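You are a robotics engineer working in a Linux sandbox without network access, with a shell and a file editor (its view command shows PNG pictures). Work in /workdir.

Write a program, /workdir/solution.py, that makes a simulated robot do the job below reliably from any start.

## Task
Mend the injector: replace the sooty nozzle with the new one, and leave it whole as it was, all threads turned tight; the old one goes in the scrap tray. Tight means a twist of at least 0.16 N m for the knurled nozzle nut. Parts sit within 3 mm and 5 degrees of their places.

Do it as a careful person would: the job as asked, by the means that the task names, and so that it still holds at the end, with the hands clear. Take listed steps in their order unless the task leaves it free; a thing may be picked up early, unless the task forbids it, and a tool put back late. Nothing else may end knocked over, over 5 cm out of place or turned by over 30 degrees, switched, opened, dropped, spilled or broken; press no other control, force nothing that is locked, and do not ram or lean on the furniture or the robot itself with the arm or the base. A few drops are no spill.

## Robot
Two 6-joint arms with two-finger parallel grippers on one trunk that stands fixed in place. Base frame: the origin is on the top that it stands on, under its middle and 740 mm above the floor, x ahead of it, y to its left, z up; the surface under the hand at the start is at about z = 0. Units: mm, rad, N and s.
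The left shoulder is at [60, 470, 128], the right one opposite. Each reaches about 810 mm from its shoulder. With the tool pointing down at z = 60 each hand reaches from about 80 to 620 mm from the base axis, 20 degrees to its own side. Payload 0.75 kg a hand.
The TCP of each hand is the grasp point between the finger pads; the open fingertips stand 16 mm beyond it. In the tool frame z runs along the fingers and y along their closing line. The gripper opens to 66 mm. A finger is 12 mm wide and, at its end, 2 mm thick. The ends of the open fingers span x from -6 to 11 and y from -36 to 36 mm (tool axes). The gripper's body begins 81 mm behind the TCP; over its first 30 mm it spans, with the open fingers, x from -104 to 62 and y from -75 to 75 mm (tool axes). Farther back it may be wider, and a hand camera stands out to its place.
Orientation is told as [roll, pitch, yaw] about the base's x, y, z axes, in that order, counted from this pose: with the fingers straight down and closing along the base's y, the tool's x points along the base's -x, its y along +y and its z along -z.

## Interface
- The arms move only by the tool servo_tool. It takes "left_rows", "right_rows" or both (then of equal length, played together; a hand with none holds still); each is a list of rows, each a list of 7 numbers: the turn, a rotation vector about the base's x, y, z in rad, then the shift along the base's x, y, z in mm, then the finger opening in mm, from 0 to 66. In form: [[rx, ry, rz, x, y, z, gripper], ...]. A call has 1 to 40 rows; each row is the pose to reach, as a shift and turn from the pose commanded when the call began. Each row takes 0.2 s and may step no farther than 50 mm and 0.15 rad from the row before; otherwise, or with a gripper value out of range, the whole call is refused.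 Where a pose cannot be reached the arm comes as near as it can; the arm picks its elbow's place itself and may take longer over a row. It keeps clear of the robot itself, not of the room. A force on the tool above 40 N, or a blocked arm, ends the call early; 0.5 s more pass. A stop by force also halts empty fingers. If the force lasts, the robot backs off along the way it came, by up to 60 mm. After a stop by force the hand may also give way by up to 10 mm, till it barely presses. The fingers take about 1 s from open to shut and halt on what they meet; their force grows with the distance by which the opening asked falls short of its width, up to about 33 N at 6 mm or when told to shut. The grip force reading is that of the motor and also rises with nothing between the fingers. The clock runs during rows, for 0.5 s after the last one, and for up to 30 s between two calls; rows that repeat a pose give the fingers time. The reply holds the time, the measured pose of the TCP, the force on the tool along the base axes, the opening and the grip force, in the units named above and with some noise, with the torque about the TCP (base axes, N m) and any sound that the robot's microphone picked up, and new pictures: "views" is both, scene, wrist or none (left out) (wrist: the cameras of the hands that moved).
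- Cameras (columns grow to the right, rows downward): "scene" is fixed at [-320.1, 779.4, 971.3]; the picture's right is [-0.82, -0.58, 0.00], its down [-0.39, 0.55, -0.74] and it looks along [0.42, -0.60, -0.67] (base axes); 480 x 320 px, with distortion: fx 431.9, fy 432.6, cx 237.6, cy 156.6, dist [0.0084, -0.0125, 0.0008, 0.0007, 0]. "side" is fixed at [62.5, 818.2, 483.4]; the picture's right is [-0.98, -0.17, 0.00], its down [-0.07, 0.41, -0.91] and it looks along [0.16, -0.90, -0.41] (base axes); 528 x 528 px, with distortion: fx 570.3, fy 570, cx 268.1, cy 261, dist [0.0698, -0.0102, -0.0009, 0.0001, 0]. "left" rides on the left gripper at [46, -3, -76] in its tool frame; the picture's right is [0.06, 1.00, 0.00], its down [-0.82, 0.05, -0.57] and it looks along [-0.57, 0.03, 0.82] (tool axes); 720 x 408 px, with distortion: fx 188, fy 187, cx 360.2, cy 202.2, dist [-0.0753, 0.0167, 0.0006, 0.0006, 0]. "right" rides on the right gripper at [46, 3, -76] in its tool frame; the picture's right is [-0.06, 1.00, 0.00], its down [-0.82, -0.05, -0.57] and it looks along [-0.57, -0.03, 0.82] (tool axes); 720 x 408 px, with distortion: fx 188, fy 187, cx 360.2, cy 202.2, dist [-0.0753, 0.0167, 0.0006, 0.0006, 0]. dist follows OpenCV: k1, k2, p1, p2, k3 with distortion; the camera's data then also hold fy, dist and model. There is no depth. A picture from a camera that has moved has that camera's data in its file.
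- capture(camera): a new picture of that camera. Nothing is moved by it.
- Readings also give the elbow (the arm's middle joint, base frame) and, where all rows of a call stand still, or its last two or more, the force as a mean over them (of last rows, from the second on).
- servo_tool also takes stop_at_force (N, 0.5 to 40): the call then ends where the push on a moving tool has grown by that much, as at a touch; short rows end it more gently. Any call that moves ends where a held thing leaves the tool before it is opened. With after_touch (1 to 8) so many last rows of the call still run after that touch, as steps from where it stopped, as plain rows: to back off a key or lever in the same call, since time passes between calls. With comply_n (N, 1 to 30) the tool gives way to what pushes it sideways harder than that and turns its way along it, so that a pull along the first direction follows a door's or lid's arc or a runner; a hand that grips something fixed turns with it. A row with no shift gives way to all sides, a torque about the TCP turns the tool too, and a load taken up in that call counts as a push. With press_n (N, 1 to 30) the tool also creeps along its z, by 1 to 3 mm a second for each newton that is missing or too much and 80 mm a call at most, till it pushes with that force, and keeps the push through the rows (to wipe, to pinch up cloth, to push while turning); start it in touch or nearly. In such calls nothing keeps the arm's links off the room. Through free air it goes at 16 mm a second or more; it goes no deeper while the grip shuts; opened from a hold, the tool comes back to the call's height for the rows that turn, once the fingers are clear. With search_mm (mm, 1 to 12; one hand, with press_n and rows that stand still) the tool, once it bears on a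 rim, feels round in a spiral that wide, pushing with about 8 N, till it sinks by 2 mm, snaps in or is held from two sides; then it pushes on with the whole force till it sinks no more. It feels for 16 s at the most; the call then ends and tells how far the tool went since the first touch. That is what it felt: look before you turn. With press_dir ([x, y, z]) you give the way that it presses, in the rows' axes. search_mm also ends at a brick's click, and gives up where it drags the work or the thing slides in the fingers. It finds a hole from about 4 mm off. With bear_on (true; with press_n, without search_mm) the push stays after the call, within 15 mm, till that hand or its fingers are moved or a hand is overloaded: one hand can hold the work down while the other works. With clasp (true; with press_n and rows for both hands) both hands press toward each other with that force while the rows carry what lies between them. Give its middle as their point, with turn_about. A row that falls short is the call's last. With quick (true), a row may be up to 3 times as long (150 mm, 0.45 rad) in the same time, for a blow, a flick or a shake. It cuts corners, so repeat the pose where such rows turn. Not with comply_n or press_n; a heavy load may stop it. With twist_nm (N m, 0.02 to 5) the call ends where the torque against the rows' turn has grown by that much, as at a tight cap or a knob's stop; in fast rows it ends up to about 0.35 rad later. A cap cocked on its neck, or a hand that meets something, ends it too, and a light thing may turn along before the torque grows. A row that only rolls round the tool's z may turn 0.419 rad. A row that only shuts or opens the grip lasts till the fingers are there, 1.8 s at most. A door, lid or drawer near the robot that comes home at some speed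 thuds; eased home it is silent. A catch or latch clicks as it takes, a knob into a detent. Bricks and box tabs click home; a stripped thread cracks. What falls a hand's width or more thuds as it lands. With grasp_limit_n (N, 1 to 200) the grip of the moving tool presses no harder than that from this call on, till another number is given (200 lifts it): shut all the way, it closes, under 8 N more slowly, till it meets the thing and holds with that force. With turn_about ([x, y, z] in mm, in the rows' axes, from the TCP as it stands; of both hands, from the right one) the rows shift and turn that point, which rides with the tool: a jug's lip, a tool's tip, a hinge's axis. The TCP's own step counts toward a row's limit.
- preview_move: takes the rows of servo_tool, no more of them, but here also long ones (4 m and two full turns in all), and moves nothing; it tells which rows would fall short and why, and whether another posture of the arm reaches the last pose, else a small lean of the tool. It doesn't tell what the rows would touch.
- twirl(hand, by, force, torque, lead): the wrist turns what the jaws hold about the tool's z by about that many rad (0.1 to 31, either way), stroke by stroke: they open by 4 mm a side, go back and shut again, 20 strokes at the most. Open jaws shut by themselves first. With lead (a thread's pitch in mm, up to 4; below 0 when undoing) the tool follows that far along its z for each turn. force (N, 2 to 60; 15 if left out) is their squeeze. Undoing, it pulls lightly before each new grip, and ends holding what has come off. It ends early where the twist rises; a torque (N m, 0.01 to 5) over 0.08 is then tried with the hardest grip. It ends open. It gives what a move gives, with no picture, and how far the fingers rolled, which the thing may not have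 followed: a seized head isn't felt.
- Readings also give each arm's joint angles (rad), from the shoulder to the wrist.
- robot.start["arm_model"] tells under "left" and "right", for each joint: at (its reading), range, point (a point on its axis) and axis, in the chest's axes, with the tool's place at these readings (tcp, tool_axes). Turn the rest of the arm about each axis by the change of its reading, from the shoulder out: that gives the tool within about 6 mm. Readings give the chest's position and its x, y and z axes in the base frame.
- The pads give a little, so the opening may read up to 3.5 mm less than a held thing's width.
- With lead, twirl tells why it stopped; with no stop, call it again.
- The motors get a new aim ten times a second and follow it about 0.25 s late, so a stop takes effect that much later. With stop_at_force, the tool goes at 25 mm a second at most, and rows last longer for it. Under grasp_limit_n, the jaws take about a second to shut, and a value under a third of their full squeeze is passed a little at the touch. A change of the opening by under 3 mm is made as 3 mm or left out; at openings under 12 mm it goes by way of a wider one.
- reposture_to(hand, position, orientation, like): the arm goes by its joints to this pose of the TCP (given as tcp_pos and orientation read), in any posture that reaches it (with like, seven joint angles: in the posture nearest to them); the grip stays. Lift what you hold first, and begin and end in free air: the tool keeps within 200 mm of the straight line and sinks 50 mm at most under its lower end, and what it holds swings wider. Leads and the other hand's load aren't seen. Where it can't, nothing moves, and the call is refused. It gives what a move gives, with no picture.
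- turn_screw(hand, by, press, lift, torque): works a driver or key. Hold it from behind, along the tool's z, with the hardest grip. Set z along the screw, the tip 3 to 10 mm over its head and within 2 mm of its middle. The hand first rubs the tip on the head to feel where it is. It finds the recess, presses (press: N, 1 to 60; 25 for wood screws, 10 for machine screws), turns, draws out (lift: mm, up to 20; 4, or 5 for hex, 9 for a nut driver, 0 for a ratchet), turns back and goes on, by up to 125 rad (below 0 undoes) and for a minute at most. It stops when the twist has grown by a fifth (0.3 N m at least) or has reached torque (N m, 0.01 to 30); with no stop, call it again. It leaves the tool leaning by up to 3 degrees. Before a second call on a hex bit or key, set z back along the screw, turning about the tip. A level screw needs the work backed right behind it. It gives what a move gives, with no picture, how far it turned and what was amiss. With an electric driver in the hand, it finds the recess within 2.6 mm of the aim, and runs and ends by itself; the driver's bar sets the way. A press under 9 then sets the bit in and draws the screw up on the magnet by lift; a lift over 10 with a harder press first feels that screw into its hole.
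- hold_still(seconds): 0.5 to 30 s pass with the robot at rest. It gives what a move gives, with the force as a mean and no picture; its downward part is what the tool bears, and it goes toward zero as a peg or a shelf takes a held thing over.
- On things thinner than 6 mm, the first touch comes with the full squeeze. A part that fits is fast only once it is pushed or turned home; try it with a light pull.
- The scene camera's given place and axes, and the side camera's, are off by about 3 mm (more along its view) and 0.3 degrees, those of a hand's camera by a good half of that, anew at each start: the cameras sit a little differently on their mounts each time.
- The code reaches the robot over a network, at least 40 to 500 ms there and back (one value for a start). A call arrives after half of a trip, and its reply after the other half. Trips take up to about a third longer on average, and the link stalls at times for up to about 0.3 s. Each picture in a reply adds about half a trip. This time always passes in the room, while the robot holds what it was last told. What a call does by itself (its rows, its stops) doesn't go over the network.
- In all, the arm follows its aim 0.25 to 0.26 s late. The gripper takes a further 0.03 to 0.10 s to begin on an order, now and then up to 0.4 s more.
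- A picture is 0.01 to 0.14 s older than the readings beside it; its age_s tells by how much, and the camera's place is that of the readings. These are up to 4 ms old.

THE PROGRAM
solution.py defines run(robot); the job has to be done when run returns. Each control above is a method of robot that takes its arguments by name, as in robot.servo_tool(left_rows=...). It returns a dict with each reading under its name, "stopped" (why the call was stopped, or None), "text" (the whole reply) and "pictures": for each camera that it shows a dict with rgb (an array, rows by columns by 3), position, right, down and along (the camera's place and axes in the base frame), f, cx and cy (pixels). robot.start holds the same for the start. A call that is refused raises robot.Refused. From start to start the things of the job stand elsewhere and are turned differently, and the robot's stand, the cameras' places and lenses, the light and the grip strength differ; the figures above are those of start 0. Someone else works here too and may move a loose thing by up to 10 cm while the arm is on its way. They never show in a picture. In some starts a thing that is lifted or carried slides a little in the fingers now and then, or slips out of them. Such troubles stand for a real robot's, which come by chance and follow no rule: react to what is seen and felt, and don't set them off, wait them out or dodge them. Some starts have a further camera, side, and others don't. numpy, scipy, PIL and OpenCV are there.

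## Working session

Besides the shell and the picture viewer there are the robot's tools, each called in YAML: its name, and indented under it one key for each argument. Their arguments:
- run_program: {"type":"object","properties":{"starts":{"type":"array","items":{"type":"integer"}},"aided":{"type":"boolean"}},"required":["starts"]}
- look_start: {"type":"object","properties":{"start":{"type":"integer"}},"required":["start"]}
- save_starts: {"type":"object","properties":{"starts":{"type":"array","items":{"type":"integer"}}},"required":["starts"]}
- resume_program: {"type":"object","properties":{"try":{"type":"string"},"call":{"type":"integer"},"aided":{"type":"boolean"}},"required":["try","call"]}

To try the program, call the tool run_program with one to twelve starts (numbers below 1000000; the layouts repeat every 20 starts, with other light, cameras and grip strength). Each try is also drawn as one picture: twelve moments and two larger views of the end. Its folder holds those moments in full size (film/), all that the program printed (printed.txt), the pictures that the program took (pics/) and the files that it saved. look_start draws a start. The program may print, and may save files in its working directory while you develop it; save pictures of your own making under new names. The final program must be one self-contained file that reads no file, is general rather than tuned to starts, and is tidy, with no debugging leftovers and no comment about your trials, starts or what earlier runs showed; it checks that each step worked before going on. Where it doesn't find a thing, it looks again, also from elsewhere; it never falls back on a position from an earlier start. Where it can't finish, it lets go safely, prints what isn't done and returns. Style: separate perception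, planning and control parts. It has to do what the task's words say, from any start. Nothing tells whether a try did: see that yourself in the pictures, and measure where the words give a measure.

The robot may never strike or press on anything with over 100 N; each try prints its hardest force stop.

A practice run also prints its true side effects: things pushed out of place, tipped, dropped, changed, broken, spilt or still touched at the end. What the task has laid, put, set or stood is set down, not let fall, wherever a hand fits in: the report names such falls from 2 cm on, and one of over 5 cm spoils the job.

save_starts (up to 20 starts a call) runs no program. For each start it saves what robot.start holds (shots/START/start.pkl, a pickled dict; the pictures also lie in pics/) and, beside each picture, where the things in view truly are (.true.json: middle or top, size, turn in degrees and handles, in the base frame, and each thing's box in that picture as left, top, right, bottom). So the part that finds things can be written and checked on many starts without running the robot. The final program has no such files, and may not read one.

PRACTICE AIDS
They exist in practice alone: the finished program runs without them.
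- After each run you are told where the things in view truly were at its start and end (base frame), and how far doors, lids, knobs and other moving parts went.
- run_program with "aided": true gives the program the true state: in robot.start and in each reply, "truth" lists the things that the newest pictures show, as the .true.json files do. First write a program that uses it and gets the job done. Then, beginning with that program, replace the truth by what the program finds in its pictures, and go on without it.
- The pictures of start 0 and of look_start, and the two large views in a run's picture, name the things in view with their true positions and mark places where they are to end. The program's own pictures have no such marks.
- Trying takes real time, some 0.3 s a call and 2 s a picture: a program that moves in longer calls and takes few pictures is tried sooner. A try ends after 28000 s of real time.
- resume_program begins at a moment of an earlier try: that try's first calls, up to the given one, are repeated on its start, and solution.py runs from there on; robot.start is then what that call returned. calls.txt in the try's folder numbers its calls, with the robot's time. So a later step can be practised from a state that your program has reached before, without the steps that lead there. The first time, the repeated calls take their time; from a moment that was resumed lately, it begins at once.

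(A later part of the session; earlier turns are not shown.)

View /workdir/runs/038_start421/film.png

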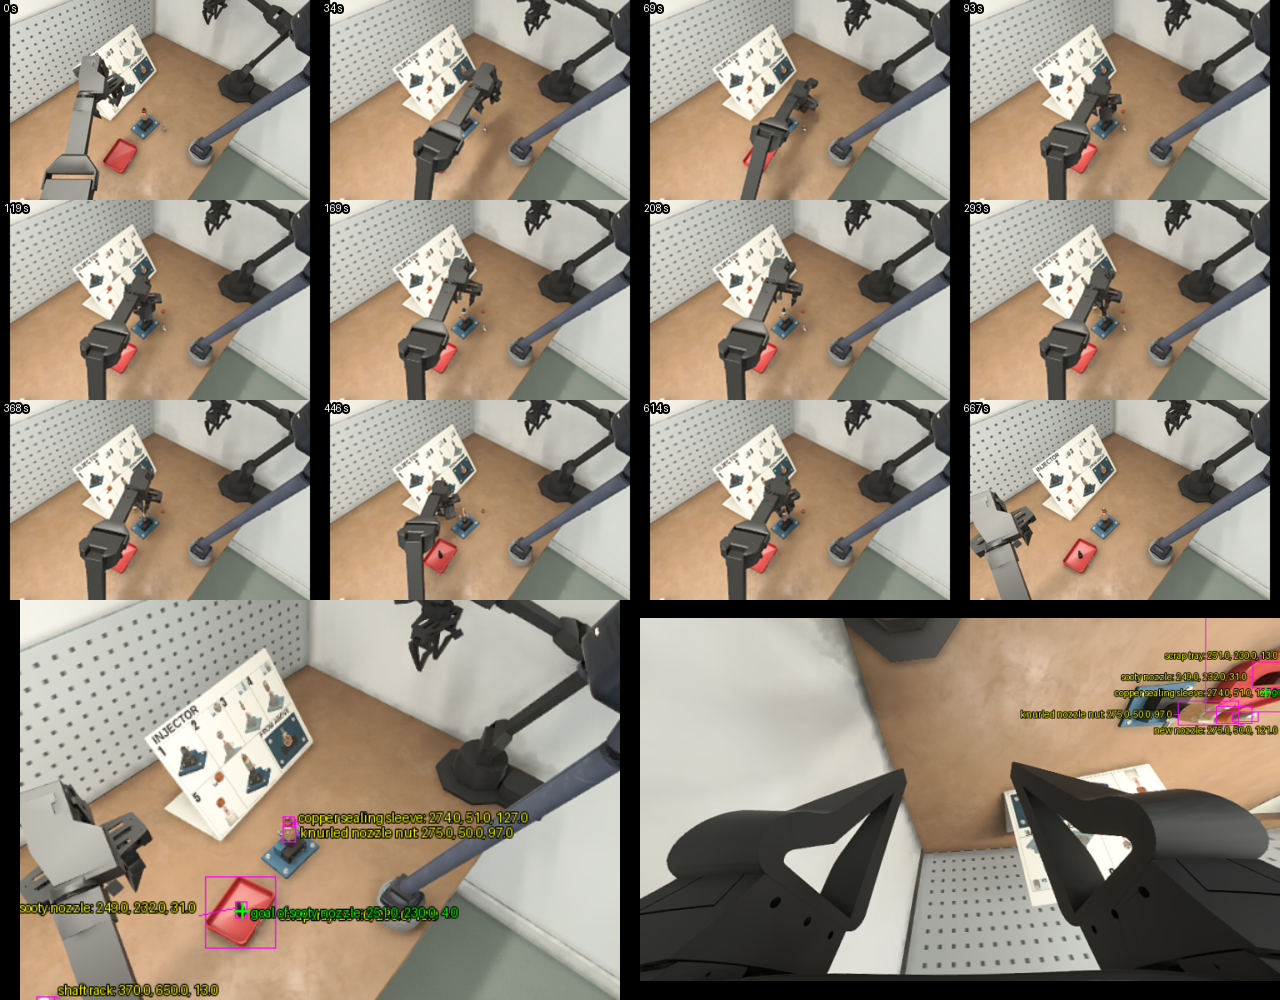

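View /workdir/runs/038_start428/film.png

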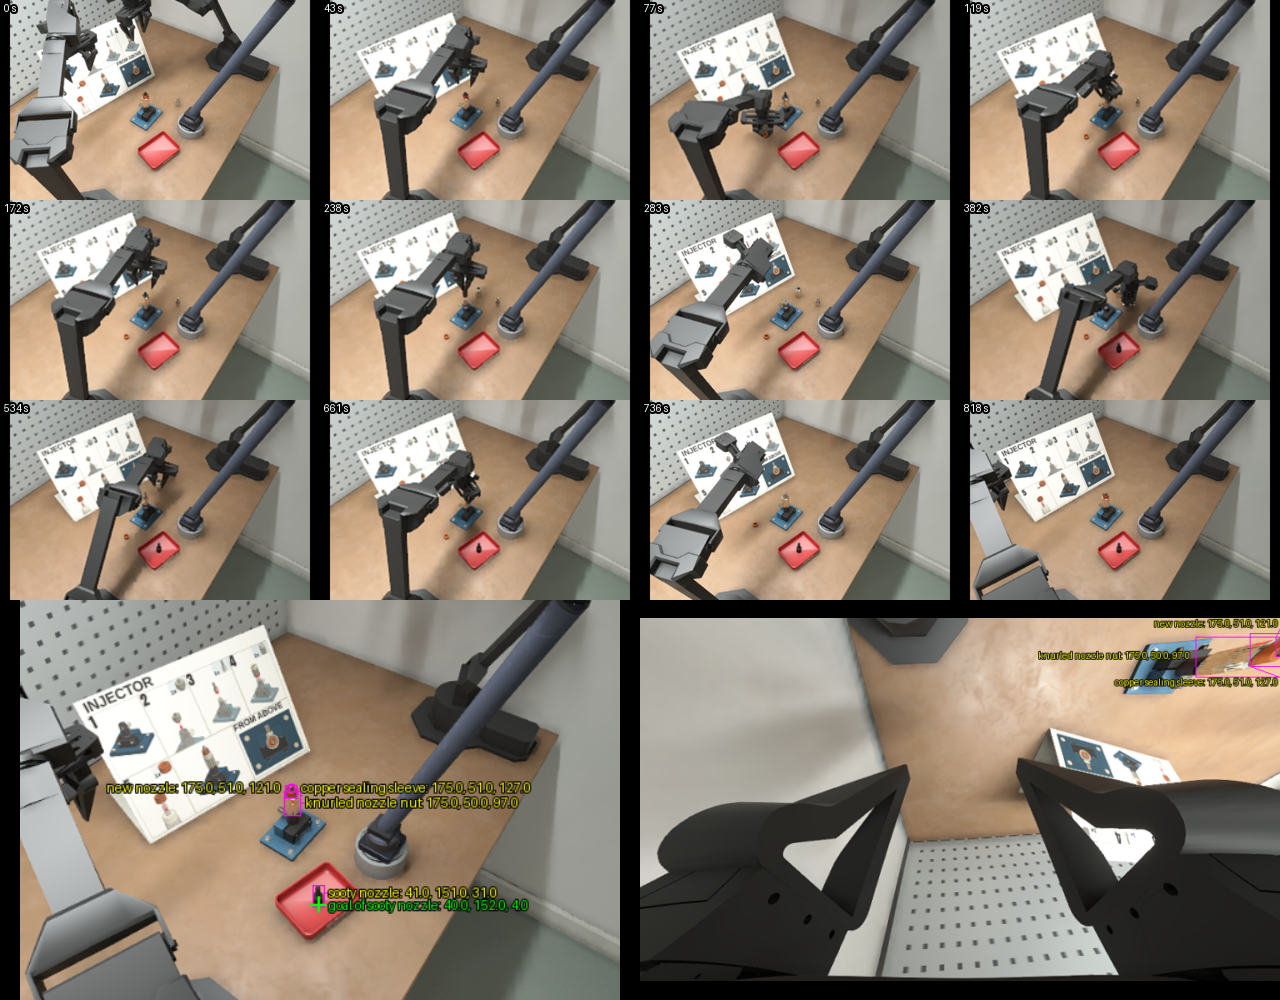

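```bash
cd /workdir/runs && grep -n -i -E 'stop|force' 038_start421/calls.txt | head -20; wc -l 038_start42[1789]/calls.txt; head -5 038_start421/calls.txt; for s in 037_start41* 038_start42*; do echo "$s: $(wc -l < $s/printed.txt) $(tail -1 $s/printed.txt)"; done
```

```text
  486 038_start421/calls.txt
  428 038_start427/calls.txt
  546 038_start428/calls.txt
  425 038_start429/calls.txt
 1885 total
1 3.9 s servo_tool
2 6.5 s servo_tool
3 6.5 s capture
4 8.8 s servo_tool
5 8.9 s capture
037_start410: 1 The injector is mended, and the sooty nozzle is in the scrap tray.
037_start411: 1 The injector is mended, and the sooty nozzle is in the scrap tray.
037_start412: 1 The injector is mended, and the sooty nozzle is in the scrap tray.
037_start413: 1 The injector is mended, and the sooty nozzle is in the scrap tray.
037_start414: 1 The injector is mended, and the sooty nozzle is in the scrap tray.
037_start415: 1 The injector is mended, and the sooty nozzle is in the scrap tray.
037_start416: 1 The injector is mended, and the sooty nozzle is in the scrap tray.
037_start417: 1 The injector is mended, and the sooty nozzle is in the scrap tray.
037_start418: 1 The injector is mended, and the sooty nozzle is in the scrap tray.
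037_start419: 1 The injector is mended, and the sooty nozzle is in the scrap tray.
038_start420: 1 The injector is mended, and the sooty nozzle is in the scrap tray.
038_start421: 4 The injector is mended, and the sooty nozzle is in the scrap tray.
038_start422: 1 The injector is mended, and the sooty nozzle is in the scrap tray.
038_start423: 1 The injector is mended, and the sooty nozzle is in the scrap tray.
038_start424: 1 The injector is mended, and the sooty nozzle is in the scrap tray.
038_start425: 1 The injector is mended, and the sooty nozzle is in the scrap tray.
038_start426: 1 The injector is mended, and the sooty nozzle is in the scrap tray.
038_start427: 2 The injector is mended, and the sooty nozzle is in the scrap tray.
038_start428: 3 The injector is mended, and the sooty nozzle is in the scrap tray.
038_start429: 2 The injector is mended, and the sooty nozzle is in the scrap tray.
```

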